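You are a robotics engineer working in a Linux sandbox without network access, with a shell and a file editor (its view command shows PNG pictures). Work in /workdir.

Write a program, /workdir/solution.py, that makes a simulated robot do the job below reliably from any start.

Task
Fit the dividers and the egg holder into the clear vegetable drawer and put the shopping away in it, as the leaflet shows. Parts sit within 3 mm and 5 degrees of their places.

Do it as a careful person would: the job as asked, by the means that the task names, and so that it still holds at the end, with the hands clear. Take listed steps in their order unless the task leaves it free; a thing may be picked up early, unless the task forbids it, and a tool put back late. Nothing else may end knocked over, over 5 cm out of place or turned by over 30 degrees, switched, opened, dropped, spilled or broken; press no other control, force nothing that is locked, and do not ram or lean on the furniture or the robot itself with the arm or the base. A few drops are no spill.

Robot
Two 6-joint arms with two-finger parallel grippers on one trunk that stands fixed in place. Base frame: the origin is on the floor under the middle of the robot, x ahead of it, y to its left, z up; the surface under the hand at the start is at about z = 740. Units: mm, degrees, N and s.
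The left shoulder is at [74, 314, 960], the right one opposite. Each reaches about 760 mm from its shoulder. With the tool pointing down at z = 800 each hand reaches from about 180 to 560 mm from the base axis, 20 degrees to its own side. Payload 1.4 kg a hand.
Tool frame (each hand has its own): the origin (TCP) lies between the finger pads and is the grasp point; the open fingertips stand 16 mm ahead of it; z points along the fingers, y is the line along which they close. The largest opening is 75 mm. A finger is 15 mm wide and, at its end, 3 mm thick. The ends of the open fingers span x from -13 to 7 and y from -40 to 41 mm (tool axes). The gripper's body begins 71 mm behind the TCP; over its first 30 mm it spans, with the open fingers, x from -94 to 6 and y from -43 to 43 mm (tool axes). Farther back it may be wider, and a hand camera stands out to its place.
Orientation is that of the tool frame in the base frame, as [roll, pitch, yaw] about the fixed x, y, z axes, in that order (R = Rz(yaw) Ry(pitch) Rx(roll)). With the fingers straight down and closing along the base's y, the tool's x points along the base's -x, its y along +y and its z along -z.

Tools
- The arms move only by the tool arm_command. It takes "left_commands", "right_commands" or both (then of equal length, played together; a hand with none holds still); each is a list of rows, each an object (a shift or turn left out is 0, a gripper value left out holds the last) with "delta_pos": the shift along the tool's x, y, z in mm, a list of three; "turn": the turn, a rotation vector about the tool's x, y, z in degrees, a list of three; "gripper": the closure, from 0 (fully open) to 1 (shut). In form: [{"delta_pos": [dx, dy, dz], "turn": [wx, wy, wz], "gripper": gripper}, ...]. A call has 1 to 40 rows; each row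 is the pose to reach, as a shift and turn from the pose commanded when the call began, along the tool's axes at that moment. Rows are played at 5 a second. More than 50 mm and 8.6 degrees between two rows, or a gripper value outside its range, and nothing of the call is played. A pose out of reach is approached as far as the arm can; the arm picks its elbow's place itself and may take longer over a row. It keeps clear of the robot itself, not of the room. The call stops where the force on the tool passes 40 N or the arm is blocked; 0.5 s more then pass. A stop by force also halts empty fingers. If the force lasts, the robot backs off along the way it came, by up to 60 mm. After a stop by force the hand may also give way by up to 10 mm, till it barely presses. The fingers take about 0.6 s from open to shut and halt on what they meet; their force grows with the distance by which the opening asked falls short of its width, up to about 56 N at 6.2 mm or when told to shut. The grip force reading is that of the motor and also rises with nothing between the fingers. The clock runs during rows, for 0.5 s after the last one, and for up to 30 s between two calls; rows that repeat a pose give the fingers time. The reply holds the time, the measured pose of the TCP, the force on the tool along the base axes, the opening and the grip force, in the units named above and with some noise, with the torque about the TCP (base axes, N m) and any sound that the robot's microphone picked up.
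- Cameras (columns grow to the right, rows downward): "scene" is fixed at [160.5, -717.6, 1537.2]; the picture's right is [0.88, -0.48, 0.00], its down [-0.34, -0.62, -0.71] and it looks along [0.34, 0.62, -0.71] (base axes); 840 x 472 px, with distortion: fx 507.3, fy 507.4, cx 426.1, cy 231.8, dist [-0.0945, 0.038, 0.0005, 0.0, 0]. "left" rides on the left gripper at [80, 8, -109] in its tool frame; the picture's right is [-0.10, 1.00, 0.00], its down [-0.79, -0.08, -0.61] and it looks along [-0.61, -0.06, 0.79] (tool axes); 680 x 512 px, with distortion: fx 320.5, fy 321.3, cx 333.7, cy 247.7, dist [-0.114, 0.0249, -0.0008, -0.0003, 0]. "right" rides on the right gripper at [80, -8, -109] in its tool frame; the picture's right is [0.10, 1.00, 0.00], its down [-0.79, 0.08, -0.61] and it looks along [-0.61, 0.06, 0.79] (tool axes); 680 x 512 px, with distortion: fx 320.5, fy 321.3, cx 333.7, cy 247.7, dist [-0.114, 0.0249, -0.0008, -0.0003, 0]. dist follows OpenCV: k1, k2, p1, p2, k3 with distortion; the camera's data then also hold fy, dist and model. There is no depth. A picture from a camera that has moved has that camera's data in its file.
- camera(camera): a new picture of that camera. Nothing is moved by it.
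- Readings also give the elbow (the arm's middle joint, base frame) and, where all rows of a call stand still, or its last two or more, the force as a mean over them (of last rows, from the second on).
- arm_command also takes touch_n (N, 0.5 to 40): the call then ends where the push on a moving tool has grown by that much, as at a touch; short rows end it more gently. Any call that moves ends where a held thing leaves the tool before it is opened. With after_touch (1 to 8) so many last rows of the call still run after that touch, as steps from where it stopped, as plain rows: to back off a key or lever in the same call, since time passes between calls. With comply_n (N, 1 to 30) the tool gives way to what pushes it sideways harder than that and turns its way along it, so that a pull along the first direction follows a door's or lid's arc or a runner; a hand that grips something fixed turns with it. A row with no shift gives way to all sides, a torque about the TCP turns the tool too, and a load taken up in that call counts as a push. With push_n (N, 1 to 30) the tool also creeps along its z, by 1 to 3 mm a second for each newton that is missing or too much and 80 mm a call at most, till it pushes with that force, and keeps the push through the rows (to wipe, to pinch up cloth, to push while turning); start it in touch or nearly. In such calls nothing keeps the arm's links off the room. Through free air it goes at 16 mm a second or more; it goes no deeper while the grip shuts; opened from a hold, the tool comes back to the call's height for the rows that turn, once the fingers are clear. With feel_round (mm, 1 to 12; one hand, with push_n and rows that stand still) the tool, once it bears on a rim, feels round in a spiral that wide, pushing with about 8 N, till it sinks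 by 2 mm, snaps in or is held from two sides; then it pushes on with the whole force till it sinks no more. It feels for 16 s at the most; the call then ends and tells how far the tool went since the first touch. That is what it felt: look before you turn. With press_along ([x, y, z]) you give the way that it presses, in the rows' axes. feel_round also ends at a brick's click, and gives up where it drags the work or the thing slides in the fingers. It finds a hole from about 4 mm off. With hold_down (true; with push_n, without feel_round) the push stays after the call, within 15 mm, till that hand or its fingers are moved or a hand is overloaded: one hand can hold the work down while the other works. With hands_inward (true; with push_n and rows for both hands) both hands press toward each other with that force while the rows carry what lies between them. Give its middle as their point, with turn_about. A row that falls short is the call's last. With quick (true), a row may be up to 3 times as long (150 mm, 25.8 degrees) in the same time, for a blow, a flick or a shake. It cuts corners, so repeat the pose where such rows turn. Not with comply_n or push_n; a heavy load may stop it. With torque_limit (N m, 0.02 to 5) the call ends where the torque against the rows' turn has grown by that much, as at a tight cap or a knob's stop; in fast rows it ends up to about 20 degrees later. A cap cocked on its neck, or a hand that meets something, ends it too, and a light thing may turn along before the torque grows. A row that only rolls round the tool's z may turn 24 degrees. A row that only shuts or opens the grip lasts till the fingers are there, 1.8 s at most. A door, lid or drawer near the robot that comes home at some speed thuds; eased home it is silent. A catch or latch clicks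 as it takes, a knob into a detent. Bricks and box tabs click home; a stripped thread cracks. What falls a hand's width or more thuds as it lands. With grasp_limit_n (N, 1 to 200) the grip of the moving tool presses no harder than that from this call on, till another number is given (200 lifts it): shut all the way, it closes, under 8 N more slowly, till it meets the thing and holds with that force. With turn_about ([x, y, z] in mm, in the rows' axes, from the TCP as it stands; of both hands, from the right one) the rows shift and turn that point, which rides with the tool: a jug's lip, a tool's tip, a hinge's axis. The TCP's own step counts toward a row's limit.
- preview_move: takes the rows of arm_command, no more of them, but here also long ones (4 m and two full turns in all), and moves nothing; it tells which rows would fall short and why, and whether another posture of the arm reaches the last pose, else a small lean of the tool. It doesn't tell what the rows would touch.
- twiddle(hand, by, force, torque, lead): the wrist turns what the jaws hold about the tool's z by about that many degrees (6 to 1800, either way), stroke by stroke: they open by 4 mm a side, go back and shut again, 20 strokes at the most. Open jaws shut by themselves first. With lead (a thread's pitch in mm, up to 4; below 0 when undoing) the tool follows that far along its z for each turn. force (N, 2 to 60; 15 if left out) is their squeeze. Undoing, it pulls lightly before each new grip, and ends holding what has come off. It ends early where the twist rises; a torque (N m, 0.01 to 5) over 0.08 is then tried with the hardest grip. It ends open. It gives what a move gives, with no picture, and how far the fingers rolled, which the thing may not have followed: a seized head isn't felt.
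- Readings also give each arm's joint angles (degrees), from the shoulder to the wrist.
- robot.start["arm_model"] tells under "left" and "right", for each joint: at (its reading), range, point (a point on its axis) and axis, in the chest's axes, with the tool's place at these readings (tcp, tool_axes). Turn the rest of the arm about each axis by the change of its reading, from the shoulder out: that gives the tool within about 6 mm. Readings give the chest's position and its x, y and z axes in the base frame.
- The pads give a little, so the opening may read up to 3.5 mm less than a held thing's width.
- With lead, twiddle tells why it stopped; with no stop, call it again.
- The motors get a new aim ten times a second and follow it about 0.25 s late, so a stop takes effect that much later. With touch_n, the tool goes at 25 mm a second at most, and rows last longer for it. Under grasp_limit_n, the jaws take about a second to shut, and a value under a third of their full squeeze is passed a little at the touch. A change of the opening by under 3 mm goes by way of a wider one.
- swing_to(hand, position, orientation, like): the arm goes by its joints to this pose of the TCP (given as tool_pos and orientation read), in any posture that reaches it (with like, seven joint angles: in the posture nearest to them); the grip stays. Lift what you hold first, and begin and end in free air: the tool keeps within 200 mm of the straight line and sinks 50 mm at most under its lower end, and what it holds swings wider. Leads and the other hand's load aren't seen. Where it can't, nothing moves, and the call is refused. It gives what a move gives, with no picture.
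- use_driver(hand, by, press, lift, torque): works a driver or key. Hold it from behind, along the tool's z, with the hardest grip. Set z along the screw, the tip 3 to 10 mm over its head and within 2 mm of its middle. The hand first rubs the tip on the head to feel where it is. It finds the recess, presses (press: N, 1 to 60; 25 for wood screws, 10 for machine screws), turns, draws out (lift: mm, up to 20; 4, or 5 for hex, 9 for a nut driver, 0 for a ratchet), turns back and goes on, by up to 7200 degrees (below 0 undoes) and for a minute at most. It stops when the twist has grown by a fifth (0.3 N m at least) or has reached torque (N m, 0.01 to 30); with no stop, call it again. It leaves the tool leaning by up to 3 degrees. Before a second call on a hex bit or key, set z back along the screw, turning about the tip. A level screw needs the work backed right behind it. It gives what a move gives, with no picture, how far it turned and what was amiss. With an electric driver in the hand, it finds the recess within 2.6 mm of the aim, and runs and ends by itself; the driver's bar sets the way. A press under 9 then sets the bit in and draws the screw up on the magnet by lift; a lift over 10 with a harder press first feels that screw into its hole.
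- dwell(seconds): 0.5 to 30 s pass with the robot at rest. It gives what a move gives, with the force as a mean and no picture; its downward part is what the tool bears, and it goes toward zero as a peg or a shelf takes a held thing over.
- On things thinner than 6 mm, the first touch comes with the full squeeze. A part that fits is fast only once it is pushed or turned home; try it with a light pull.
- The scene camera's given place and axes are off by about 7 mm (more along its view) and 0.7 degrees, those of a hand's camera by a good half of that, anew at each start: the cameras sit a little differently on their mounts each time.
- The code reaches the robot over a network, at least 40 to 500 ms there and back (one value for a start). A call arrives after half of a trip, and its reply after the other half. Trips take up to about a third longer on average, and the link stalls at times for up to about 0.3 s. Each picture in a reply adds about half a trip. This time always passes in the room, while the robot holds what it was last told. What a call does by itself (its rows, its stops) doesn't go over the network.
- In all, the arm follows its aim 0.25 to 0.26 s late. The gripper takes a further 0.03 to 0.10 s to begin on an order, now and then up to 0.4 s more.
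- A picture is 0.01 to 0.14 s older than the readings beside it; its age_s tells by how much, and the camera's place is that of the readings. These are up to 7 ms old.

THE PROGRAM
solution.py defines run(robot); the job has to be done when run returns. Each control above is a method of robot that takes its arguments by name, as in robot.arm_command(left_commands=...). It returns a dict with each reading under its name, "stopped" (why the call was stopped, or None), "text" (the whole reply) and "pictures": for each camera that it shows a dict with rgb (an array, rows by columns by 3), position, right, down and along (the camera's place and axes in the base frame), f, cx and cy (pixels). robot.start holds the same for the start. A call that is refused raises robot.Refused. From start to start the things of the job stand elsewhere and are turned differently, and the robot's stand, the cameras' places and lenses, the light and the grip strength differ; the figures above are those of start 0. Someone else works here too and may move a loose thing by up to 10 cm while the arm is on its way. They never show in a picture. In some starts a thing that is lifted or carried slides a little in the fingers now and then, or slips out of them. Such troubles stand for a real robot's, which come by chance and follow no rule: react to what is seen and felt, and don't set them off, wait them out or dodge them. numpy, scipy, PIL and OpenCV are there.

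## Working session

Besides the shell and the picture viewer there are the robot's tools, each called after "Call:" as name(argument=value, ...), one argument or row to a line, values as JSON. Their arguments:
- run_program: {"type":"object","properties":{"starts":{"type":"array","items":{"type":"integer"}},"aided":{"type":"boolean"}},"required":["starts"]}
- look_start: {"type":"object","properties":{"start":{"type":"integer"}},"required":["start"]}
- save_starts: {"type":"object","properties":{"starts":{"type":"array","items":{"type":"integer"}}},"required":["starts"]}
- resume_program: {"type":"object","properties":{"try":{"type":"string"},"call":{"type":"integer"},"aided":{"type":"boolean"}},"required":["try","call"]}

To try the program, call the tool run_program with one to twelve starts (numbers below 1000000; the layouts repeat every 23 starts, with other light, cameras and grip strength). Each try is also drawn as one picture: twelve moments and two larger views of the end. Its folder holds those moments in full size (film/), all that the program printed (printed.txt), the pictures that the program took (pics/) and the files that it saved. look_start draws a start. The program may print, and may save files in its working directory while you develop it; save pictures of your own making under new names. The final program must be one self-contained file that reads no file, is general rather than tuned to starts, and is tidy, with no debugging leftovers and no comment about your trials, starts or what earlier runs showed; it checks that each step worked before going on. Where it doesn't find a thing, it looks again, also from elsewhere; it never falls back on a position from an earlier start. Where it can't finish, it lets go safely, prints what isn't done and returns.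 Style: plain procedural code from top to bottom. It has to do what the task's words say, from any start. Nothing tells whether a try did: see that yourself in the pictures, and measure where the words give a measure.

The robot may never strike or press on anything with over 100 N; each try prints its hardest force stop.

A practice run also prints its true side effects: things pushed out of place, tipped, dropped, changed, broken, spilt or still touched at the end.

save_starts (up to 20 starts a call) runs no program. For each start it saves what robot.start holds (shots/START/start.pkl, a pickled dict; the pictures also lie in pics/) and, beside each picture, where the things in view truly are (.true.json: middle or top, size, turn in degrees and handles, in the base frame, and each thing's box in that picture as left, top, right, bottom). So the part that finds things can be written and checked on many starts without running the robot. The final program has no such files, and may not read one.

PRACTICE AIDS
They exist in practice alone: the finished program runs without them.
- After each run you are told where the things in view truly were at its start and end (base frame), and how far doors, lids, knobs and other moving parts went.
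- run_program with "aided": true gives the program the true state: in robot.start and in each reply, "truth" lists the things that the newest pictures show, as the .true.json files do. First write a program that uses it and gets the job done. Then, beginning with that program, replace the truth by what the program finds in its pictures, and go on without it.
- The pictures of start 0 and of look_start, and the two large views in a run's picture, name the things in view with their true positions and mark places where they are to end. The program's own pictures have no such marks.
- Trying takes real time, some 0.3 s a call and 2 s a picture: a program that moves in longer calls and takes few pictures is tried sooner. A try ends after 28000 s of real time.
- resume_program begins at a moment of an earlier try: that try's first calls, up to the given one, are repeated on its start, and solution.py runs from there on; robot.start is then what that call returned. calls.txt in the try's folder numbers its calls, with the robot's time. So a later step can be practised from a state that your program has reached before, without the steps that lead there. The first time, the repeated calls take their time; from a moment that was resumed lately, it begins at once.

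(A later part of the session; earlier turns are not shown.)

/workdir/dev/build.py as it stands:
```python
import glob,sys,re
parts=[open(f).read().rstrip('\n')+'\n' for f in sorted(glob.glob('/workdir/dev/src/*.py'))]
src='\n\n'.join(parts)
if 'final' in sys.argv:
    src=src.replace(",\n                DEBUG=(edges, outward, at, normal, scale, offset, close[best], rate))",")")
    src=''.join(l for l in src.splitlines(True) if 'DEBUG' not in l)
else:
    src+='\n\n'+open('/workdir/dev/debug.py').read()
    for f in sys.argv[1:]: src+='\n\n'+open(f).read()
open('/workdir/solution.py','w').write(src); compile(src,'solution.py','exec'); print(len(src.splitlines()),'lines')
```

```bash
cd /workdir && cat dev/src/80_job.py
```

```text
# ---------------------------------------------------------------- handling one thing

# How far a thing may be from where it is thought to be in the fingers, along the tool's axes.
GRIPPED_SD = np.array([1, 0.3, 1, 0.7, 1.5, 0.5])
CARRIED_SD = np.array([1, 0.1, 1.5, 0.2, 2.5, 0.2])


def is_part(name):
    return sort_of(name) not in SHOPPING


def may_have_slid(name, sd):
    """Allows for a shift in the fingers. The flat parts can't roll between the pads."""
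    loosen(name, sd * (1, 1, 1, 0.2 if is_part(name) else 1, 1, 1), where(THINGS[name]['parent']))


def lose(name):
    """Marks a thing as one to be sought. The holder with eggs in it can only have shifted."""
    if name == 'egg holder' and any(thing['parent'] == name for thing in THINGS.values()):
        loosen(name, [2, 2, 0, 0, 0, 1.5])
    else:
        THINGS[name]['lost'] = True


def hover_over(robot, hand, tool, way, least):
    """Travels to a place over a pose, as high as a hand should pass over things if the arm reaches."""
    heights = span(least, max(least, 85), 10)
    room = joint_room(joints_for(hand, moved(tool, heights[:, None] * way)))
    travel(robot, hand, joints_for(hand, raised(hand, tool, heights[room > 4].max(initial=least) * way)))


def rise(robot, hand, height):
    """Raises the hand along its fingers, or with what it holds straight up, as far as it reaches."""
    tool = where(hand)
    for up in span(max(height, 0), 0, 10)[:-1]:
        above = raised(hand, tool, up * (Z if ARMS[hand]['holds'] else finger_way(tool)))
        if joint_room(joints_for(hand, above)) > -1:
            glide(robot, hand, above)
            return


def draw_out(robot, hand):
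    """Raises the hand out from among the things."""
    rise(robot, hand, TABLE_Z + 95 - robot_balls(hand)[:, 2].min())


def grip(robot, name, plan):
    """Looks at a thing from close by and shuts the fingers on it."""
    hand, thing = plan['hand'], THINGS[name]
    arm, planned, known = ARMS[hand], where(name) @ plan['grasp'], shaped_things()
    way = finger_way(planned)
    park(robot, OTHER[hand])
    hover_over(robot, hand, planned, way, level_above(name, where(name)) - where(name)[2, 3])
    set_fingers(robot, hand, plan.get('opening') or best_opening(name, planned, plan['width'], 6))
    look(robot, hand)
    if missing(known):
        raise Setback('not where it was: %s' % ', '.join(missing(known)))
    glide(robot, hand, raised(hand, planned, 50 * way))
    loosen(name, [1.5, 1.5, 0, 0, 0, 0.5 * bool(thing['kind']['period'])])
    if not look(robot, hand).get(name, True) and thing['moves'] < 5:
        lose(name)
        raise Setback('the %s is not where it was' % name)
    tool = where(name) @ plan['grasp']
    if missing(known) or norm(tool[:3, 3] - planned[:3, 3]) > 7 or joint_room(joints_for(hand, tool)) < -1.5:
        raise Setback('the %s has to be taken in another way' % name)
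    settle(robot, hand, raised(hand, tool, 22 * way), 2.2)
    glide(robot, hand, tool, 6)
    if 'opening' in plan:
        loosen(name, [2, 2, 0, 0, 0, 0])
        look(robot, hand)
        DEBUG('   pinch is off by', to_six(inverse(where(name) @ plan['grasp']) @ where(hand)), 'before', to_six(inverse(tool) @ where(hand)))
        better = where(name) @ plan['grasp']
        if 3.5 < miss(hand, better) < 10 and joint_room(joints_for(hand, better)) > -1.5:
            tool = better
            settle(robot, hand, tool, 3.5, 6)
    DEBUG('   at grasp, miss', to_six(inverse(tool) @ where(hand)), 'opening', arm['opening'])
    if miss(hand, tool) > 6:
        lose(name)
        raise Setback('the fingers met something on their way to the %s' % name)
    set_fingers(robot, hand, 0, GRIPS[sort_of(name)]['force'])
    DEBUG('   gripped', arm['opening'], 'miss', to_six(inverse(tool) @ where(hand)))
    if not plan['width'] * 0.75 - 4 < arm['opening'] < plan['width'] / np.cos(np.radians(plan.get('askew', 0))) + 4:
        lose(name)
        raise Setback('the fingers did not close on the %s' % name)
    arm.update(holds=name, gripped=arm['opening'])
    thing['last stood'] = where(name)
    in_plane = from_six(to_six(inverse(tool) @ where(hand)) * (1, 0, 1, 0, 1, 0))
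    set_thing(name, hand, inverse(plan['grasp'] @ in_plane), np.zeros(6))
    may_have_slid(name, GRIPPED_SD)


def still_holds(hand):
    arm = ARMS[hand]
    return arm['holds'] is not None and arm['opening'] > 0.7 * arm['gripped'] - 1


def check_hold(robot, hand, cameras, sd):
    """Feels that the thing is still in the fingers and looks where it sits there now.
    Tells whether the last of the cameras saw it."""
    name = ARMS[hand]['holds']
    if not still_holds(hand):
        raise Setback('the %s has left the fingers' % name)
    may_have_slid(name, sd)
    return [look(robot, camera).get(name, False) for camera in cameras][-1]


def tool_to_put(hand, pose):
    """The pose of the hand that puts what it holds at this pose."""
    return pose @ relative(hand, ARMS[hand]['holds'])


def watch(robot, hand, pose, busy_tool, turn):
    """Brings the free hand to where it sees a divider go in; returns the camera to watch with."""
    busy = OTHER[hand]
    others = robot_balls(busy, np.array([ARMS[busy]['joints'], joints_for(busy, busy_tool)])).reshape(-1, 4)
    q = viewpoint(hand, pose[:3, 3] + 80 * Z, 330, others, turn, pose[:3, 1])
    if q is None:
        return 'scene'
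    travel(robot, hand, q)
    return hand


def bring_over(robot, hand, goals, turn):
    """Carries the held thing over the goal that suits its present seat in the fingers best. Returns the
    poses of its release and of its rest, in the frame of the goals' parent, and the camera that sees it."""
    name, parent = ARMS[hand]['holds'], goals['parent']
    for _ in range(3):
        grasp, turns = relative(hand, name), turns_of(name)
        best, cost = plan_release(name, hand, turns @ grasp, np.array([ARMS[hand]['gripped'] + 2]), np.zeros(1), goals, 60)
        if best is None:
            raise Setback('there is no room to put the %s down' % name)
        release, rest = (goals[key][best[0]] @ turns[best[1], 0] for key in ('releases', 'rests'))
        pose = where(parent) @ release
        tool = tool_to_put(hand, pose)
        hover_over(robot, hand, tool, Z, level_above(name, pose) - pose[2, 3])
        cameras = [hand, watch(robot, OTHER[hand], pose, tool, turn)] if name in RACK_PLACES else [hand]
        seen = check_hold(robot, hand, cameras, CARRIED_SD)
        DEBUG('   slid', to_six(inverse(relative(hand, name)) @ grasp), 'doubt', doubt(name, parent or 'drawer'), 'cost %.1f' % cost, cameras, seen)
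        if not seen:
            loosen(name, *stray_of(name))
        elif norm(to_six(inverse(grasp) @ relative(hand, name))) < 6:
            break
    return release, rest, cameras[-1]


def off_by(name, pose):
    """How far the two ends of a thing's underside are from where they should be, along its axes."""
    ends = THINGS[name]['kind']['solids'][0, 3] * np.array([X, -X])
    return carry(inverse(pose) @ where(name), ends) - ends


def lower(robot, hand, parent, release, camera, stages):
    """Lowers the held thing by way of some heights, and makes good at each what the pictures show."""
    name = ARMS[hand]['holds']
    for up in stages:
        for _ in range(4):
            settle(robot, hand, tool_to_put(hand, moved(where(parent) @ release, up * Z)), 3, 8)
            loosen('drawer', [0.3, 0.3, 0, 0, 0, 0.08])
            seen = check_hold(robot, hand, [camera], CARRIED_SD / 3)
            off = off_by(name, moved(where(parent) @ release, up * Z))
            DEBUG('   stage', up, 'off', off.ravel(), 'doubt', doubt(name, parent or 'drawer'), seen)
            if missing(['drawer']) or (is_part(name) and up > 50 and not seen):
                raise Setback('the %s is not seen over its place' % name)
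            if abs(off[:, :2]).max() < (2.5 if sort_of(name) in BAYS else 1.4) and abs(off[:, 2]).max() < 3:
                break
            if off[:, 2].max() > 5:
                raise Setback('the %s does not go down' % name)
    tool = tool_to_put(hand, where(parent) @ release)
    glide(robot, hand, tool, 6)
    DEBUG('   at release, miss', to_six(inverse(tool) @ where(hand)))
    if miss(hand, tool) > 10 or where(hand)[2, 3] - tool[2, 3] > 6:
        raise Setback('the %s does not go down' % name)


def let_go(robot, hand, parent, rest):
    """Opens the fingers as far as there is room and draws the hand out."""
    arm = ARMS[hand]
    name, tool = arm['holds'], where(hand)
    off = to_six(inverse(where(parent) @ rest) @ where(name))
    set_fingers(robot, hand, best_opening(name, tool, arm['gripped'] + 2, 4))
    arm.update(holds=None, load=0.0)
    drop, in_hole = max(off[2], 0), sort_of(name) == 'egg' and rest[2, 3] % TABLE_Z > FLOOR + 4
    if name in RACK_PLACES:
        set_thing(name, parent, rest @ shift(np.clip(off[0], -2, 2)), [0.7, 0.4, 0.5, 0.5, 30 / THINGS[name]['kind']['size'], 0.2])
    elif in_hole:
        set_thing(name, parent, rest, [0.5, 0.5, 1, 0, 0, 0])
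        loosen(name, [0, 0, 0, 5, 5, 0], where(name) @ shift(0, 0, 16))
    else:
        rolls = 3 + drop / 2 if sort_of(name) in ('egg', 'mandarin', 'radish') else 0.7
        spread = [1.5 + drop / 6, 1.5 + drop / 6, 0.7, rolls, 0.5 if THINGS[name]['kind']['period'] else rolls, 0.7 + drop / 10]
        set_thing(name, parent, rest @ shift(*off[:2].clip(-3, 3)), spread)
    if parent == 'egg holder':
        loosen(parent, [1.5, 1.5, 0, 0, 0, 0.8])
    THINGS[name]['last stood'] = where(name)
    rise(robot, hand, max(level_above(name, where(name)) + 12 - tool[2, 3], 45))


def inspect(robot, name, hand=None):
    """Looks at a thing from where its outline is in good sight; if it isn't seen, it counts as lost."""
    point = carry(where(name), THINGS[name]['kind']['solids'][:1, :3] * 1.8)[0]
    for turn in (0, 45, -45):
        view = peek(robot, point, 230 + THINGS[name]['kind']['size'] / 2, turn, hand)
        fits = track(view) if view else {}
        DEBUG_FITS(view or dict(camera='?'), fits, [name])
        if name in fits and fits[name]['good']:
            return
    lose(name)


def put_down(robot, hand, goals):
    """Puts the held thing down at one of the goals and looks how it ends.
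    A divider that misses its slots is tried a little to either side, and watched from elsewhere."""
    name = ARMS[hand]['holds']
    tries = [(0, 0), (0, 2), (0, -2), (45, 0), (45, 4), (45, -4), (-45, 0)] if name in RACK_PLACES else [(0, 0)] * 3
    for count, (turn, aside) in enumerate(tries, 1):
        try:
            release, rest, camera = bring_over(robot, hand, goals, turn)
            lower(robot, hand, goals['parent'], release @ shift(0, aside, 0), camera, [88, 72, 45] if name in RACK_PLACES else [22])
            break
        except Setback as setback:
            if count == len(tries) or not still_holds(hand):
                raise
            print('again: %s' % setback)
            DEBUG('AGAIN', setback)
            draw_out(robot, hand)
    let_go(robot, hand, goals['parent'], rest)
    if goals['parent'] is None and name not in RACK_PLACES:
        lose(name)
    elif not look(robot, camera).get(name):
        inspect(robot, name, hand)
    DEBUG('   ends', to_six(inverse(where(goals['parent']) @ rest) @ where(name)), 'in drawer', relative(name, 'drawer')[:3, 3], in_place(name))


def slide_nearer(robot, hand):
    """Slides what the hand pinches over the table toward its shoulder."""
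    name = ARMS[hand]['holds']
    glide(robot, hand, plan_slide(name, hand), 6)
    DEBUG('   slid to', where(name)[:3, 3], 'opening', ARMS[hand]['opening'])
    if not still_holds(hand):
        raise Setback('the %s has left the fingers' % name)
    let_go(robot, hand, None, on_table(*where(name)[:2, 3], heading(where(name))))
    lose(name)


def slide_home(robot, hand):
    """Slides what the hand pinches the last few millimetres to its place."""
    name = ARMS[hand]['holds']
    parent, seats = seats_of(name)
    rest = seats[0] @ spin(Z, 180.0 * round(heading(relative(name, parent)) / 180))
    lower(robot, hand, parent, rest, hand, [0])
    let_go(robot, hand, parent, rest)
    look(robot, hand)
    DEBUG('   ends', relative(name, 'drawer')[:3, 3], in_place(name))


def move(robot, name, goals, plan):
    """Grips a thing and carries it to one of the goals; without goals, only slides it."""
    hand, nearly_home = plan['hand'], in_place(name, NEARLY)
    THINGS[name]['moves'] += 1
    DEBUG_PLAN(name, goals, plan)
    grip(robot, name, plan)
    if goals:
        ARMS[hand]['load'] = GRIPS[sort_of(name)]['mass']
        rise(robot, hand, level_above(name, where(name)) - where(name)[2, 3])
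        put_down(robot, hand, goals)
    elif nearly_home:
        slide_home(robot, hand)
    else:
        slide_nearer(robot, hand)


def free_hands(robot):
    """After a setback: puts away what is still carried, and gets the fingers clear."""
    for hand, arm in ARMS.items():
        name = arm['holds']
        if still_holds(hand) and arm['load']:
            draw_out(robot, hand)
            park(robot, OTHER[hand])
            put_down(robot, hand, one_goal(THINGS[name]['last stood']) if name in RACK_PLACES else stopovers(name))
        elif name:
            arm.update(holds=None, load=0.0)
            hang_on(name, None)
            lose(name)
        if robot_balls(hand)[:, 2].min() < TABLE_Z + 90 and arm['opening'] < FULL_OPEN - 5:
            set_fingers(robot, hand, arm['opening'] + 5)
        draw_out(robot, hand)


# ---------------------------------------------------------------- the job

# How much farther than it should a part may be from its place, and still be in the right compartment.
NEARLY = 10
STEPS = [['long divider'], ['short divider'], ['cross divider 1', 'cross divider 2'], ['egg holder'], *map(all_named, SHOPPING)]


def distance_of(name):
    return min(norm((where(name)[:3, 3] - shoulder)[:2]) for shoulder in SHOULDER.values())


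def choose_direct(names):
    """A move that puts one of these things in its place, the farthest one if it can be done well."""
    for name in sorted(names, key=distance_of, reverse=True):
        goals = goals_of(name)
        limit = 40 if name in RACK_PLACES else least_cost(name, goals) + 5 + 4 * THINGS[name]['moves']
        if plan := plan_move(name, goals, limit):
            return name, goals, plan
    return None


def choose_neighbour(name):
    """Where there is no room for a thing, a move that puts right the neighbour which is in its way."""
    goals = goals_of(name)
    if sort_of(name) not in BAYS or least_cost(name, goals) < 25:
        return None
    spot = goals['rests'][:, :3, 3].mean(0)
    neighbours = sorted(filter(in_place, all_named(sort_of(name))), key=lambda other: norm(relative(other, 'drawer')[:3, 3] - spot))
    return choose_direct([other for other in neighbours[:1] if THINGS[other]['moves'] < 3])


def in_the_way(name, hand):
    """The shopping that stands on the table between a thing and the hand that reaches for it."""
    spot = where(name)[:3, 3] + 20 * Z
    lane = spot + span(30, 190, 10)[:, None] * unit((SHOULDER[hand] - spot) * (1, 1, 0))
    loose = [other for other in shaped_things() if other != name and sort_of(other) in SHOPPING and not THINGS[other]['parent']]
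    return [other for other in loose if THINGS[other]['moves'] < 2 and distance_to(room_solids([other]), lane).min() < 45]


def choose_stopover(names):
    """A move that takes one of these things, in one of the usual grips, to a stopover."""
    for name in names:
        goals = stopovers(name)
        if plan := plan_move(name, goals, 14 + 3 * THINGS[name]['moves'] + 25 * is_toppled(name)):
            return name, goals, plan
    return None


def choose_nearer(names):
    """A move that brings one of these things to where it can be gripped better, or clears the way to it."""
    names = sorted((name for name in names if name not in RACK_PLACES), key=distance_of)
    if (choice := choose_stopover(names)) or not names:
        return choice
    pinches = [(name, plan_pinch(name, hand)) for name in names for hand in ARMS]
    name, plan = min(pinches, key=lambda pinch: pinch[1]['cost'])
    if plan['cost'] > 5 and (choice := choose_stopover(in_the_way(name, plan['hand']))):
        return choice
    slides = where(name)[2, 3] < TABLE_Z + 2 and not THINGS[name]['parent'] and sort_of(name) in ('mandarin', 'rice cake', 'radish')
    return (name, None if slides else stopovers(name), plan) if plan['cost'] < 45 else None


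def choose_move(names):
    """The next move toward having these things in their places, or None."""
    if names != ['egg holder'] or not in_place('egg holder', NEARLY):
        return choose_neighbour(names[0]) or choose_direct(names) or choose_nearer(names)
    # The holder is only nudged. Eggs in it that lean toward its tab will give way to the fingers.
    for egg in filter(in_place, all_named('egg')):
        set_thing(egg, 'egg holder', seats_of(egg)[1][seat_under(egg)], [0.5, 0.5, 1, 3, 3, 0])
    plan = plan_move('egg holder', one_goal(where('egg holder')), 40)
    return plan and ('egg holder', None, plan)


def behind_drawer(name):
    """Whether the dividers, once they are in, will be in the way of the hand that takes this thing."""
    x, y = relative(name, 'drawer')[:2, 3] if name in shaped_things() else (0, 0)
    return x > INNER_X and abs(y) < INNER_Y + 15


def work_on(robot, names, is_due, choose):
    """Moves things of one sort for as long as any is due."""
    for name in set(names) & set(THINGS):
        THINGS[name]['moves'] = 0
    for _ in range(4 + 5 * len(names)):
        try:
            free_hands(robot)
            seek_lost(robot)
            able = [name for name in names if name in shaped_things() and is_due(name) and THINGS[name]['moves'] < 8]
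            if not able:
                return
            if choice := choose(able):
                move(robot, *choice)
            else:
                for name in able:
                    THINGS[name]['moves'] += 3
                    inspect(robot, name)
                raise Setback('no way to take it was found')
        except (Setback, robot.Refused) as setback:
            print('setback with the %s: %s' % (sort_of(names[0]), setback))
            DEBUG('SETBACK', setback)
    free_hands(robot)


def review(robot):
    """Looks into the drawer from both sides, and closer at whatever is not seen there."""
    seen = set()
    loosen('egg holder', [1.5, 1.5, 0, 0, 0, 1])
    for hand, side in SIDE.items():
        for turn in (-30, 30):
            view = peek(robot, carry(where('drawer'), np.array([[0, 80 * side, 40]]))[0], 300, turn, hand)
            fits = track(view) if view else {}
            DEBUG_FITS(view or dict(camera='?'), fits, [])
            seen.update(name for name in fits if fits[name]['good'])
    for name in sum(STEPS, []):
        if name not in seen and in_place(name):
            DEBUG('  not seen in review', name)
            inspect(robot, name)


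def not_done(slack=0.0):
    return [name for name in sum(STEPS, []) if not in_place(name, slack)]


def do_job(robot):
    survey(robot)
    for sort in SHOPPING:
        work_on(robot, all_named(sort), behind_drawer, choose_nearer)
    for _ in range(3):
        for names in STEPS:
            work_on(robot, names, lambda name: not in_place(name), choose_move)
            if is_part(names[0]) and set(names) & set(not_done(NEARLY)):
                break
        review(robot)
        if not not_done():
            return


def set_down(robot, hand):
    """The last resort: lowers what the hand holds till it touches something, and opens."""
    try:
        glide(robot, hand, moved(where(hand), (TABLE_Z - robot_balls(hand)[:, 2].min()) * Z), 5, touch_n=10)
    except Setback:
        pass
    set_fingers(robot, hand, min(ARMS[hand]['opening'] + 12, FULL_OPEN))
    name, ARMS[hand]['holds'] = ARMS[hand]['holds'], None
    hang_on(name, None)


def retire(robot, hand):
    """Leaves a hand empty and clear of everything."""
    if ARMS[hand]['holds']:
        set_down(robot, hand)
    draw_out(robot, hand)
    park(robot, hand)


def run(robot):
    start_filter(robot.start)
    for hand in ARMS:
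        resync(robot, hand)
    for work in (do_job, free_hands, lambda robot: retire(robot, 'left'), lambda robot: retire(robot, 'right')):
        try:
            work(robot)
        except (Setback, robot.Refused) as setback:
            print('given up: %s' % setback)
    left = not_done(0.8)
    print('not done: %s' % ', '.join(left) if left else 'everything is in its place')
```

```bash
cd /workdir && python3 dev/build.py && wc solution.py
```

```text
2378 lines
  2378  15225 117483 solution.py
```

Call:
run_program(
  starts=[106,107,108,109,110,111,113,125],
  aided=true,
)

```text
start 106: the program ran to its end; ended at 586 s after 355 calls; force stops 0; side effects: none; picture: runs/026_start106/film.png
truly, at the start (base frame, mm): vegetable drawer middle [492.0, 29.0, 782.0], turned -87.0 degrees; long divider middle [290.0, 67.0, 780.0], turned -89.0 degrees; cross divider middle [247.0, 201.0, 780.0], turned -89.0 degrees; cross divider middle [250.0, -69.0, 780.0], turned -89.0 degrees; short divider middle [248.0, 66.0, 780.0], turned -89.0 degrees; egg holder middle [362.0, 371.0, 765.0], turned -1.0 degrees; brown egg middle [658.0, 453.0, 768.0], turned 116.0 degrees; brown egg middle [636.0, 280.0, 768.0], turned -172.0 degrees; brown egg middle [338.0, 495.0, 768.0], turned -88.0 degrees; brown egg middle [659.0, 349.0, 768.0], turned -13.0 degrees; brown egg middle [555.0, 376.0, 779.0], turned -94.0 degrees; brown egg middle [510.0, 546.0, 768.0], turned 49.0 degrees; mandarin middle [522.0, -237.0, 760.0], turned -22.0 degrees; mandarin middle [603.0, -216.0, 760.0], turned -12.0 degrees; mandarin middle [614.0, -347.0, 760.0], turned 144.0 degrees; mandarin middle [479.0, -332.0, 760.0], turned -152.0 degrees
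truly, at the end (base frame, mm): vegetable drawer middle [492.0, 29.0, 782.0], turned -87.0 degrees; long divider middle [540.0, 30.0, 779.0], turned -87.0 degrees; cross divider middle [454.0, 89.0, 779.0], turned 3.0 degrees; cross divider middle [276.0, -62.0, 764.0], turned -92.0 degrees; short divider middle [582.0, -18.0, 779.0], turned -175.0 degrees; egg holder middle [362.0, 371.0, 765.0], turned -1.0 degrees; brown egg middle [658.0, 453.0, 768.0], turned 116.0 degrees; brown egg middle [636.0, 280.0, 768.0], turned -172.0 degrees; brown egg middle [338.0, 495.0, 768.0], turned -88.0 degrees; brown egg middle [659.0, 349.0, 768.0], turned -13.0 degrees; brown egg middle [555.0, 376.0, 779.0], turned -94.0 degrees; brown egg middle [510.0, 546.0, 768.0], turned 49.0 degrees; mandarin middle [522.0, -237.0, 760.0], turned -22.0 degrees; mandarin middle [603.0, -216.0, 760.0], turned -12.0 degrees; mandarin middle [614.0, -347.0, 760.0], turned 144.0 degrees; mandarin middle [479.0, -332.0, 760.0], turned -152.0 degrees
setback with the cross divider: the left arm stopped: stopped in row 10 (left hand): the held thing left the tool; the commanded pose is now the measured one
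again: the cross divider 1 does not go down
not done: cross divider 2, egg holder, egg 1, egg 2, egg 3, egg 4, egg 5, egg 6, mandarin 1, mandarin 2, mandarin 3, mandarin 4, rice cake 1, rice cake 2, radish 1, bottle 1, bottle 2
cpu 57 s, 286 MB, calls 246, views 106

start 107: the program ran to its end; ended at 1080 s after 622 calls; force stops 0; side effects: none; picture: runs/026_start107/film.png
truly, at the start (base frame, mm): vegetable drawer middle [515.0, -14.0, 782.0], turned -91.0 degrees; long divider middle [331.0, -4.0, 780.0], turned -96.0 degrees; cross divider middle [304.0, 135.0, 780.0], turned -96.0 degrees; cross divider middle [274.0, -133.0, 780.0], turned -96.0 degrees; short divider middle [289.0, 1.0, 780.0], turned -96.0 degrees; egg holder middle [387.0, 326.0, 765.0], turned -179.0 degrees; brown egg middle [647.0, 305.0, 768.0], turned 143.0 degrees; brown egg middle [502.0, 340.0, 779.0], turned -90.0 degrees; brown egg middle [651.0, 394.0, 768.0], turned 44.0 degrees; brown egg middle [568.0, 274.0, 779.0], turned -90.0 degrees; brown egg middle [523.0, 482.0, 768.0], turned 166.0 degrees; brown egg middle [404.0, 454.0, 768.0], turned 103.0 degrees; mandarin middle [609.0, -547.0, 760.0], turned -42.0 degrees; mandarin middle [635.0, -329.0, 760.0], turned -125.0 degrees; mandarin middle [489.0, -284.0, 760.0], turned -177.0 degrees; mandarin middle [327.0, -498.0, 760.0], turned 152.0 degrees
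truly, at the end (base frame, mm): vegetable drawer middle [515.0, -14.0, 782.0], turned -91.0 degrees; long divider middle [563.0, -15.0, 779.0], turned -91.0 degrees; cross divider middle [484.0, 49.0, 779.0], turned -2.0 degrees; cross divider middle [482.0, -76.0, 779.0], turned 179.0 degrees; short divider middle [601.0, -68.0, 779.0], turned 179.0 degrees; egg holder middle [485.0, 113.0, 769.0], turned 88.0 degrees; brown egg middle [486.0, 140.0, 781.0], turned -137.0 degrees; brown egg middle [437.0, 88.0, 783.0], turned 179.0 degrees; brown egg middle [485.0, 88.0, 782.0], turned -46.0 degrees; brown egg middle [439.0, 142.0, 783.0], turned -3.0 degrees; brown egg middle [531.0, 85.0, 782.0], turned 74.0 degrees; brown egg middle [533.0, 138.0, 781.0], turned 133.0 degrees; mandarin middle [514.0, 9.0, 764.0], turned 38.0 degrees; mandarin middle [450.0, 18.0, 764.0], turned -7.0 degrees; mandarin middle [513.0, -44.0, 764.0], turned -89.0 degrees; mandarin middle [449.0, -39.0, 764.0], turned -109.0 degrees
setback with the egg holder: the left arm stopped: stopped in row 10 (left hand): the held thing left the tool; the commanded pose is now the measured one
setback with the egg: the left arm stopped: stopped in row 8 (left hand): the held thing left the tool; the commanded pose is now the measured one
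setback with the rice cake: the right arm stopped: stopped in row 9 (right hand): the held thing left the tool; the commanded pose is now the measured one
everything is in its place
cpu 142 s, 286 MB, calls 460, views 157

start 108: the program ran to its end; ended at 1259 s after 810 calls; force stops 0; side effects: none; picture: runs/026_start108/film.png
truly, at the start (base frame, mm): vegetable drawer middle [494.0, -110.0, 782.0], turned -90.0 degrees; long divider middle [303.0, -96.0, 780.0], turned -86.0 degrees; cross divider middle [251.0, 36.0, 780.0], turned -86.0 degrees; cross divider middle [271.0, -234.0, 780.0], turned -86.0 degrees; short divider middle [261.0, -99.0, 780.0], turned -86.0 degrees; egg holder middle [385.0, 240.0, 765.0], turned 0.0 degrees; brown egg middle [635.0, 299.0, 768.0], turned 99.0 degrees; brown egg middle [375.0, 351.0, 768.0], turned 104.0 degrees; brown egg middle [514.0, 378.0, 768.0], turned 77.0 degrees; brown egg middle [560.0, 163.0, 779.0], turned -88.0 degrees; brown egg middle [665.0, 200.0, 768.0], turned -97.0 degrees; brown egg middle [416.0, 126.0, 768.0], turned 95.0 degrees; mandarin middle [399.0, -405.0, 760.0], turned -103.0 degrees; mandarin middle [716.0, -485.0, 760.0], turned -162.0 degrees; mandarin middle [541.0, -350.0, 760.0], turned 4.0 degrees; mandarin middle [574.0, -576.0, 760.0], turned 16.0 degrees
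truly, at the end (base frame, mm): vegetable drawer middle [494.0, -108.0, 782.0], turned -90.0 degrees; long divider middle [543.0, -107.0, 779.0], turned -90.0 degrees; cross divider middle [462.0, -171.0, 779.0], turned -179.0 degrees; cross divider middle [460.0, -46.0, 779.0], turned -179.0 degrees; short divider middle [582.0, -159.0, 779.0], turned -180.0 degrees; egg holder middle [463.0, 19.0, 769.0], turned 90.0 degrees; brown egg middle [462.0, 46.0, 781.0], turned 135.0 degrees; brown egg middle [509.0, 47.0, 782.0], turned 47.0 degrees; brown egg middle [509.0, -7.0, 782.0], turned 42.0 degrees; brown egg middle [416.0, -9.0, 781.0], turned -165.0 degrees; brown egg middle [465.0, -8.0, 782.0], turned 176.0 degrees; brown egg middle [415.0, 46.0, 781.0], turned -165.0 degrees; mandarin middle [433.0, -138.0, 764.0], turned 76.0 degrees; mandarin middle [432.0, -87.0, 764.0], turned -23.0 degrees; mandarin middle [498.0, -137.0, 764.0], turned -126.0 degrees; mandarin middle [498.0, -84.0, 764.0], turned 104.0 degrees
everything is in its place
cpu 145 s, 257 MB, calls 601, views 207

start 109: the program ran to its end; ended at 1043 s after 558 calls; force stops 0; side effects: none; picture: runs/026_start109/film.png
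truly, at the start (base frame, mm): vegetable drawer middle [465.0, -144.0, 782.0], turned -88.0 degrees; long divider middle [289.0, -151.0, 780.0], turned -91.0 degrees; cross divider middle [248.0, -15.0, 780.0], turned -91.0 degrees; cross divider middle [245.0, -285.0, 780.0], turned -91.0 degrees; short divider middle [247.0, -150.0, 780.0], turned -91.0 degrees; egg holder middle [386.0, 185.0, 765.0], turned 2.0 degrees; brown egg middle [487.0, 125.0, 779.0], turned -90.0 degrees; brown egg middle [661.0, 136.0, 768.0], turned 3.0 degrees; brown egg middle [486.0, 352.0, 768.0], turned 11.0 degrees; brown egg middle [553.0, 125.0, 779.0], turned -90.0 degrees; brown egg middle [640.0, 317.0, 768.0], turned -169.0 degrees; brown egg middle [643.0, 203.0, 768.0], turned 87.0 degrees; mandarin middle [393.0, -394.0, 760.0], turned 179.0 degrees; mandarin middle [664.0, -544.0, 760.0], turned 15.0 degrees; mandarin middle [587.0, -426.0, 760.0], turned -1.0 degrees; mandarin middle [387.0, -636.0, 760.0], turned 161.0 degrees
truly, at the end (base frame, mm): vegetable drawer middle [465.0, -144.0, 782.0], turned -88.0 degrees; long divider middle [513.0, -140.0, 779.0], turned -88.0 degrees; cross divider middle [434.0, -207.0, 779.0], turned -177.0 degrees; cross divider middle [431.0, -81.0, 779.0], turned 3.0 degrees; short divider middle [553.0, -191.0, 779.0], turned -180.0 degrees; egg holder middle [429.0, -19.0, 769.0], turned 92.0 degrees; brown egg middle [381.0, 6.0, 781.0], turned 16.0 degrees; brown egg middle [429.0, -46.0, 782.0], turned -43.0 degrees; brown egg middle [475.0, 9.0, 782.0], turned 47.0 degrees; brown egg middle [382.0, -48.0, 781.0], turned -163.0 degrees; brown egg middle [476.0, -45.0, 781.0], turned 167.0 degrees; brown egg middle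 [428.0, 10.0, 782.0], turned 12.0 degrees; mandarin middle [468.0, -171.0, 764.0], turned -37.0 degrees; mandarin middle [466.0, -119.0, 764.0], turned 96.0 degrees; mandarin middle [404.0, -173.0, 764.0], turned -169.0 degrees; mandarin middle [398.0, -115.0, 764.0], turned -37.0 degrees
everything is in its place
cpu 147 s, 280 MB, calls 412, views 144

start 110: the program ran to its end; ended at 1061 s after 647 calls; force stops 0; side effects: none; picture: runs/026_start110/film.png
truly, at the start (base frame, mm): vegetable drawer middle [530.0, 28.0, 782.0], turned -91.0 degrees; long divider middle [349.0, 9.0, 780.0], turned -91.0 degrees; cross divider middle [309.0, 145.0, 780.0], turned -91.0 degrees; cross divider middle [304.0, -125.0, 780.0], turned -91.0 degrees; short divider middle [307.0, 10.0, 780.0], turned -91.0 degrees; egg holder middle [450.0, 352.0, 765.0], turned 2.0 degrees; brown egg middle [552.0, 274.0, 779.0], turned -90.0 degrees; brown egg middle [521.0, 484.0, 768.0], turned 47.0 degrees; brown egg middle [552.0, 406.0, 779.0], turned -90.0 degrees; brown egg middle [640.0, 499.0, 768.0], turned 100.0 degrees; brown egg middle [704.0, 254.0, 768.0], turned -168.0 degrees; brown egg middle [717.0, 361.0, 768.0], turned -52.0 degrees; mandarin middle [523.0, -395.0, 760.0], turned -61.0 degrees; mandarin middle [669.0, -331.0, 760.0], turned -1.0 degrees; mandarin middle [518.0, -246.0, 760.0], turned 1.0 degrees; mandarin middle [650.0, -503.0, 760.0], turned -57.0 degrees
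truly, at the end (base frame, mm): vegetable drawer middle [530.0, 28.0, 782.0], turned -91.0 degrees; long divider middle [578.0, 28.0, 779.0], turned -91.0 degrees; cross divider middle [496.0, -32.0, 779.0], turned 179.0 degrees; cross divider middle [498.0, 92.0, 779.0], turned -1.0 degrees; short divider middle [617.0, -25.0, 779.0], turned 178.0 degrees; egg holder middle [502.0, 154.0, 769.0], turned -91.0 degrees; brown egg middle [550.0, 180.0, 781.0], turned -17.0 degrees; brown egg middle [548.0, 126.0, 781.0], turned -46.0 degrees; brown egg middle [456.0, 182.0, 781.0], turned -16.0 degrees; brown egg middle [503.0, 181.0, 781.0], turned 164.0 degrees; brown egg middle [454.0, 128.0, 782.0], turned -45.0 degrees; brown egg middle [502.0, 127.0, 783.0], turned -156.0 degrees; mandarin middle [468.0, 1.0, 764.0], turned 77.0 degrees; mandarin middle [462.0, 54.0, 764.0], turned 116.0 degrees; mandarin middle [534.0, -5.0, 764.0], turned 49.0 degrees; mandarin middle [532.0, 50.0, 764.0], turned 34.0 degrees
again: there is no room to put the egg 4 down
again: there is no room to put the egg 4 down
setback with the egg: there is no room to put the egg 4 down
everything is in its place
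cpu 135 s, 286 MB, calls 482, views 163

start 111: the program ran to its end; ended at 1025 s after 653 calls; force stops 0; side effects: none; picture: runs/026_start111/film.png
truly, at the start (base frame, mm): vegetable drawer middle [512.0, 53.0, 782.0], turned -90.0 degrees; long divider middle [347.0, 37.0, 780.0], turned -90.0 degrees; cross divider middle [304.0, 172.0, 780.0], turned -90.0 degrees; cross divider middle [306.0, -98.0, 780.0], turned -90.0 degrees; short divider middle [305.0, 37.0, 780.0], turned -90.0 degrees; egg holder middle [436.0, 381.0, 765.0], turned -3.0 degrees; brown egg middle [551.0, 321.0, 779.0], turned -88.0 degrees; brown egg middle [664.0, 535.0, 768.0], turned 36.0 degrees; brown egg middle [451.0, 522.0, 768.0], turned 18.0 degrees; brown egg middle [617.0, 323.0, 779.0], turned -88.0 degrees; brown egg middle [691.0, 321.0, 768.0], turned 54.0 degrees; brown egg middle [703.0, 455.0, 768.0], turned -142.0 degrees; mandarin middle [651.0, -498.0, 760.0], turned -158.0 degrees; mandarin middle [539.0, -385.0, 760.0], turned -174.0 degrees; mandarin middle [517.0, -233.0, 760.0], turned -11.0 degrees; mandarin middle [645.0, -222.0, 760.0], turned -87.0 degrees
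truly, at the end (base frame, mm): vegetable drawer middle [512.0, 53.0, 782.0], turned -90.0 degrees; long divider middle [560.0, 52.0, 779.0], turned -90.0 degrees; cross divider middle [479.0, -9.0, 779.0], turned 0.0 degrees; cross divider middle [480.0, 115.0, 779.0], turned 0.0 degrees; short divider middle [600.0, 1.0, 779.0], turned 1.0 degrees; egg holder middle [480.0, 177.0, 769.0], turned -90.0 degrees; brown egg middle [527.0, 204.0, 782.0], turned -45.0 degrees; brown egg middle [480.0, 205.0, 782.0], turned 104.0 degrees; brown egg middle [433.0, 150.0, 783.0], turned -63.0 degrees; brown egg middle [433.0, 205.0, 781.0], turned 15.0 degrees; brown egg middle [527.0, 151.0, 782.0], turned 19.0 degrees; brown egg middle [480.0, 153.0, 782.0], turned 113.0 degrees; mandarin middle [444.0, 70.0, 764.0], turned -30.0 degrees; mandarin middle [508.0, 20.0, 764.0], turned -125.0 degrees; mandarin middle [442.0, 20.0, 764.0], turned 120.0 degrees; mandarin middle [509.0, 70.0, 764.0], turned -10.0 degrees
again: the cross divider 1 does not go down
again: the cross divider 1 does not go down
again: the cross divider 1 does not go down
again: the cross divider 1 does not go down
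again: the cross divider 1 does not go down
setback with the mandarin: the mandarin 1 has to be taken in another way
everything is in its place
cpu 128 s, 300 MB, calls 476, views 175

start 113: the program ran to its end; ended at 1202 s after 673 calls; force stops 0; side effects: none; picture: runs/026_start113/film.png
truly, at the start (base frame, mm): vegetable drawer middle [537.0, 56.0, 782.0], turned -87.0 degrees; long divider middle [361.0, 53.0, 780.0], turned -93.0 degrees; cross divider middle [325.0, 190.0, 780.0], turned -93.0 degrees; cross divider middle [312.0, -79.0, 780.0], turned -93.0 degrees; short divider middle [319.0, 55.0, 780.0], turned -93.0 degrees; egg holder middle [436.0, 529.0, 765.0], turned -168.0 degrees; brown egg middle [549.0, 309.0, 779.0], turned -91.0 degrees; brown egg middle [689.0, 313.0, 768.0], turned -170.0 degrees; brown egg middle [445.0, 348.0, 768.0], turned -64.0 degrees; brown egg middle [610.0, 532.0, 768.0], turned 104.0 degrees; brown egg middle [694.0, 461.0, 768.0], turned 174.0 degrees; brown egg middle [617.0, 440.0, 779.0], turned -91.0 degrees; mandarin middle [662.0, -197.0, 760.0], turned 5.0 degrees; mandarin middle [581.0, -243.0, 760.0], turned -77.0 degrees; mandarin middle [731.0, -317.0, 760.0], turned -170.0 degrees; mandarin middle [276.0, -223.0, 760.0], turned 171.0 degrees
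truly, at the end (base frame, mm): vegetable drawer middle [536.0, 56.0, 782.0], turned -87.0 degrees; long divider middle [585.0, 57.0, 779.0], turned -87.0 degrees; cross divider middle [506.0, -8.0, 779.0], turned 2.0 degrees; cross divider middle [500.0, 117.0, 779.0], turned 2.0 degrees; short divider middle [626.0, 7.0, 779.0], turned 4.0 degrees; egg holder middle [499.0, 180.0, 769.0], turned 93.0 degrees; brown egg middle [453.0, 151.0, 783.0], turned -179.0 degrees; brown egg middle [544.0, 209.0, 781.0], turned -132.0 degrees; brown egg middle [546.0, 155.0, 782.0], turned -66.0 degrees; brown egg middle [498.0, 208.0, 782.0], turned 167.0 degrees; brown egg middle [501.0, 155.0, 782.0], turned 83.0 degrees; brown egg middle [450.0, 205.0, 783.0], turned 1.0 degrees; mandarin middle [470.0, 71.0, 764.0], turned 80.0 degrees; mandarin middle [543.0, 30.0, 764.0], turned -54.0 degrees; mandarin middle [535.0, 86.0, 764.0], turned -97.0 degrees; mandarin middle [492.0, 25.0, 764.0], turned 156.0 degrees
everything is in its place
cpu 120 s, 306 MB, calls 497, views 174

start 125: the program ran to its end; ended at 1286 s after 655 calls; force stops 0; side effects: none; picture: runs/026_start125/film.png
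truly, at the start (base frame, mm): vegetable drawer middle [470.0, -119.0, 782.0], turned -88.0 degrees; long divider middle [281.0, -100.0, 780.0], turned -90.0 degrees; cross divider middle [240.0, 35.0, 780.0], turned -90.0 degrees; cross divider middle [238.0, -235.0, 780.0], turned -90.0 degrees; short divider middle [239.0, -100.0, 780.0], turned -90.0 degrees; egg holder middle [382.0, 258.0, 765.0], turned -177.0 degrees; brown egg middle [502.0, 174.0, 779.0], turned -90.0 degrees; brown egg middle [502.0, 240.0, 779.0], turned -90.0 degrees; brown egg middle [432.0, 137.0, 768.0], turned -76.0 degrees; brown egg middle [667.0, 308.0, 768.0], turned 120.0 degrees; brown egg middle [434.0, 385.0, 768.0], turned -99.0 degrees; brown egg middle [646.0, 205.0, 768.0], turned 175.0 degrees; mandarin middle [685.0, -480.0, 760.0], turned -35.0 degrees; mandarin middle [592.0, -417.0, 760.0], turned -81.0 degrees; mandarin middle [456.0, -373.0, 760.0], turned 83.0 degrees; mandarin middle [286.0, -589.0, 760.0], turned 137.0 degrees
truly, at the end (base frame, mm): vegetable drawer middle [470.0, -119.0, 782.0], turned -88.0 degrees; long divider middle [518.0, -118.0, 779.0], turned -88.0 degrees; cross divider middle [439.0, -183.0, 779.0], turned -178.0 degrees; cross divider middle [436.0, -58.0, 779.0], turned -178.0 degrees; short divider middle [558.0, -169.0, 779.0], turned -179.0 degrees; egg holder middle [434.0, 5.0, 769.0], turned -88.0 degrees; brown egg middle [388.0, -23.0, 781.0], turned -163.0 degrees; brown egg middle [482.0, -21.0, 781.0], turned -104.0 degrees; brown egg middle [480.0, 33.0, 783.0], turned 2.0 degrees; brown egg middle [435.0, -21.0, 783.0], turned 31.0 degrees; brown egg middle [387.0, 29.0, 782.0], turned -60.0 degrees; brown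 egg middle [433.0, 32.0, 782.0], turned 144.0 degrees; mandarin middle [468.0, -87.0, 764.0], turned -30.0 degrees; mandarin middle [404.0, -92.0, 763.0], turned -177.0 degrees; mandarin middle [410.0, -149.0, 764.0], turned -86.0 degrees; mandarin middle [478.0, -145.0, 764.0], turned 62.0 degrees
setback with the mandarin: the right arm stopped: stopped in row 18 (right hand): the held thing left the tool; the commanded pose is now the measured one
everything is in its place
cpu 173 s, 279 MB, calls 482, views 170
```

```bash
cd /workdir && grep -nE "SETBACK|AGAIN|found|GONE|PINCH|PLAN" runs/026_start106/debug.txt | cut -c1-220 | head -50; ls runs/026_start106/pics | wc -l
```

```text
95:SETBACK the left arm stopped: stopped in row 10 (left hand): the held thing left the tool; the commanded pose is now the measured one
135:AGAIN the cross divider 1 does not go down
218
```

View /workdir/runs/026_start106/film.png

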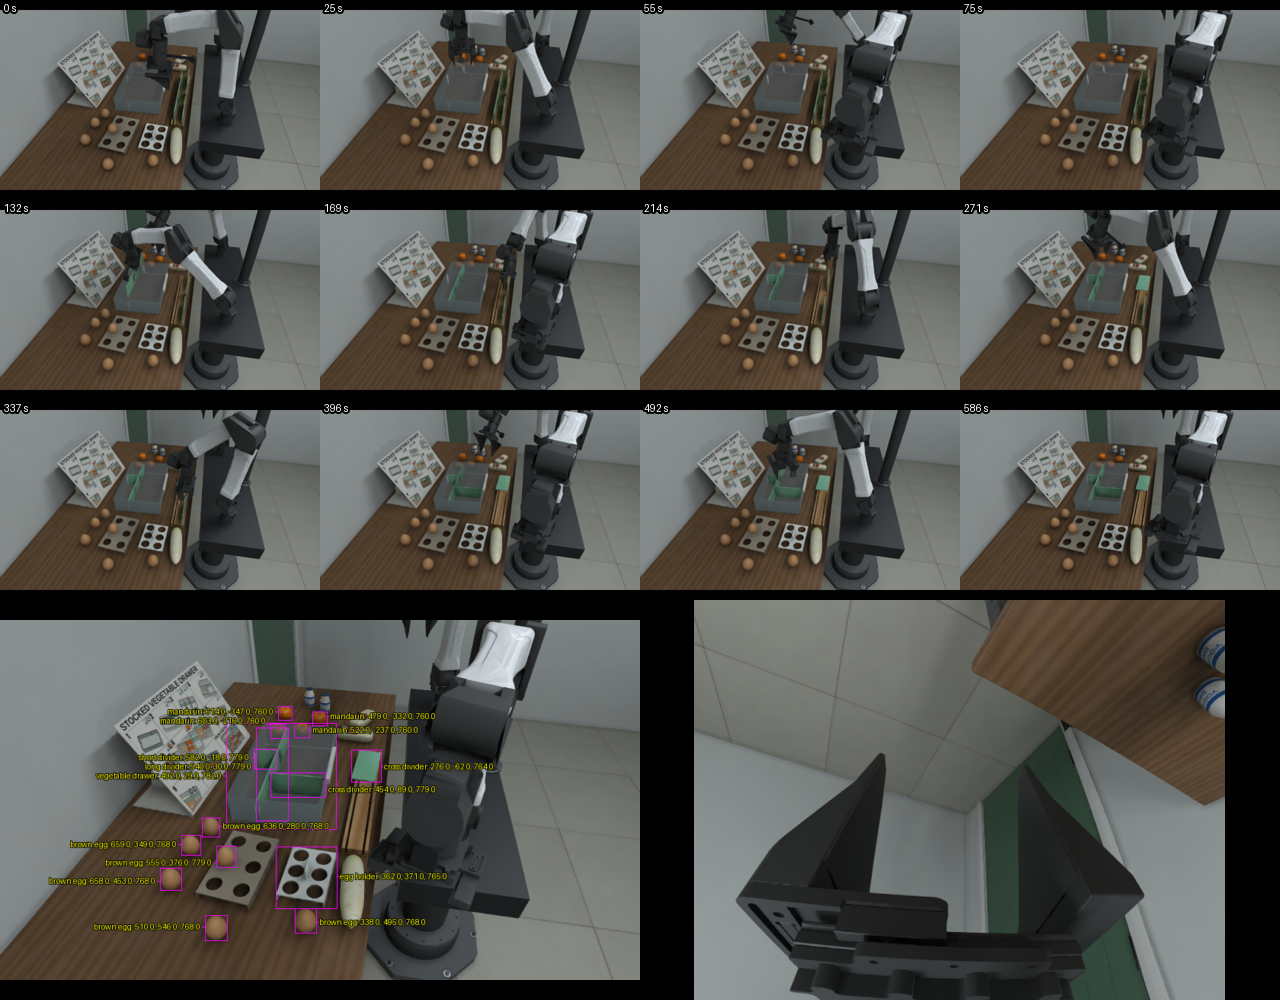

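```bash
cd /workdir && cat dev/t25.py | head -60; python3 dev/t25.py 026 2>&1 | cut -c1-200 | tail -50
```

```text
# held dividers at the stages: estimate vs truth
exec(open('/workdir/dev/replay.py').read().split("if __name__")[0])
import re
for d in sorted(sum([glob.glob('/workdir/runs/%s_start*'%r) for r in sys.argv[1].split(',')],[])):
    if not os.path.exists(d+'/log.pkl'): continue
    L=load_run(os.path.basename(d)); lines=open(d+'/debug.txt').read().split('\n')
    name=None; out=[]
    for i,l in enumerate(lines):
        if l.startswith('>>'):
            name=l[3:].split(' to ')[0]; first=True; slid=None; hand=l.split(' cost')[0].split()[-1]
        if name and 'divider' in name:
            if 'slid [' in l and slid is None: slid=np.array(l.split('[')[1].split(']')[0].split(),float)
            if 'stage 45' in l and first:
                first=False
                ks=[int(re.match(r'  v(\d+)',x).group(1)) for x in lines[i-6:i] if re.match(r'  v\d+',x)]
                k=ks[-2]; v=L['views'][k]; off=np.array(l.split('[')[1].split(']')[0].split(),float)
                set_state(L['views'][k+1]['state'])
                for h in ARMS: ARMS[h]['joints']=v['state']['arms'][h]['joints']
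                P=relative(name,'drawer')@shift(0,0,35); W=(where(name)@shift(0,0,35))[:3,3]
                ts=[x for x in v['truth'] if x['name']==sort_of(name)]; D=[x for x in v['truth'] if x['name']=='vegetable drawer']
                if not ts or not D: continue
                x=min(ts,key=lambda x:norm(np.array(x['centre'])-W)); D=D[0]
                a=np.radians(D['yaw']+90); R=np.array([[np.cos(a),np.sin(a)],[-np.sin(a),np.cos(a)]])
                p=R@(np.array(x['centre'][:2])-D['centre'][:2])-(6,0)
                ax=0 if 'long' in name else 1
                out.append('%s/%s e%+.1f t%d(%.1f) r%+.1f%s'%(name[0]+name[-1],hand[0],p[ax]-P[ax,3],x['tilt'],slant(P),slid[3],' FAIL' if off[2::3].max()>5 else ''))
    print(os.path.basename(d)[:3],os.path.basename(d)[9:],' | '.join(out))
026 106 lr/l e+0.6 t0(0.1) r+0.1 | sr/r e-0.5 t0(0.6) r-0.0 | c1/l e+1.2 t1(0.2) r+0.0 FAIL
026 107 lr/r e+0.0 t1(0.6) r+0.2 | sr/r e-2.2 t1(0.5) r+0.0 | c1/l e+0.2 t1(0.1) r+0.0 | c2/r e-0.5 t0(0.4) r+0.0
026 108 lr/r e-0.1 t0(0.4) r+0.1 | sr/r e+0.5 t0(0.1) r-0.0 | c1/r e-1.1 t0(0.1) r+0.0 | c2/r e+0.5 t1(0.4) r-0.0
026 109 lr/r e+0.5 t0(0.2) r+0.1 | sr/r e+0.6 t1(0.3) r-0.0 | c1/r e+1.3 t1(0.6) r+0.0 | c2/r e-0.1 t0(0.3) r-0.0
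026 110 lr/r e+0.7 t0(0.4) r+0.1 | sr/r e-0.8 t0(0.3) r+0.0 | c2/l e+1.5 t0(0.4) r+0.0 | c1/r e-0.6 t0(0.2) r+0.0
026 111 lr/l e-0.2 t1(0.2) r+0.1 | sr/l e-0.6 t0(0.2) r-0.0 | c2/l e+1.1 t1(0.2) r+0.0 | c1/l e-1.4 t1(0.2) r-0.1 FAIL
026 113 lr/l e-0.1 t2(0.3) r-0.1 | sr/l e+2.1 t0(0.3) r+0.0 | c2/l e+1.9 t1(0.5) r+0.0 | c1/l e-1.3 t1(0.3) r-0.1
026 125 lr/r e+0.2 t0(0.2) r+0.1 | sr/r e-1.2 t1(0.1) r-0.0 | c1/r e-1.0 t0(0.4) r+0.0 | c2/r e-0.1 t1(0.3) r-0.0
```

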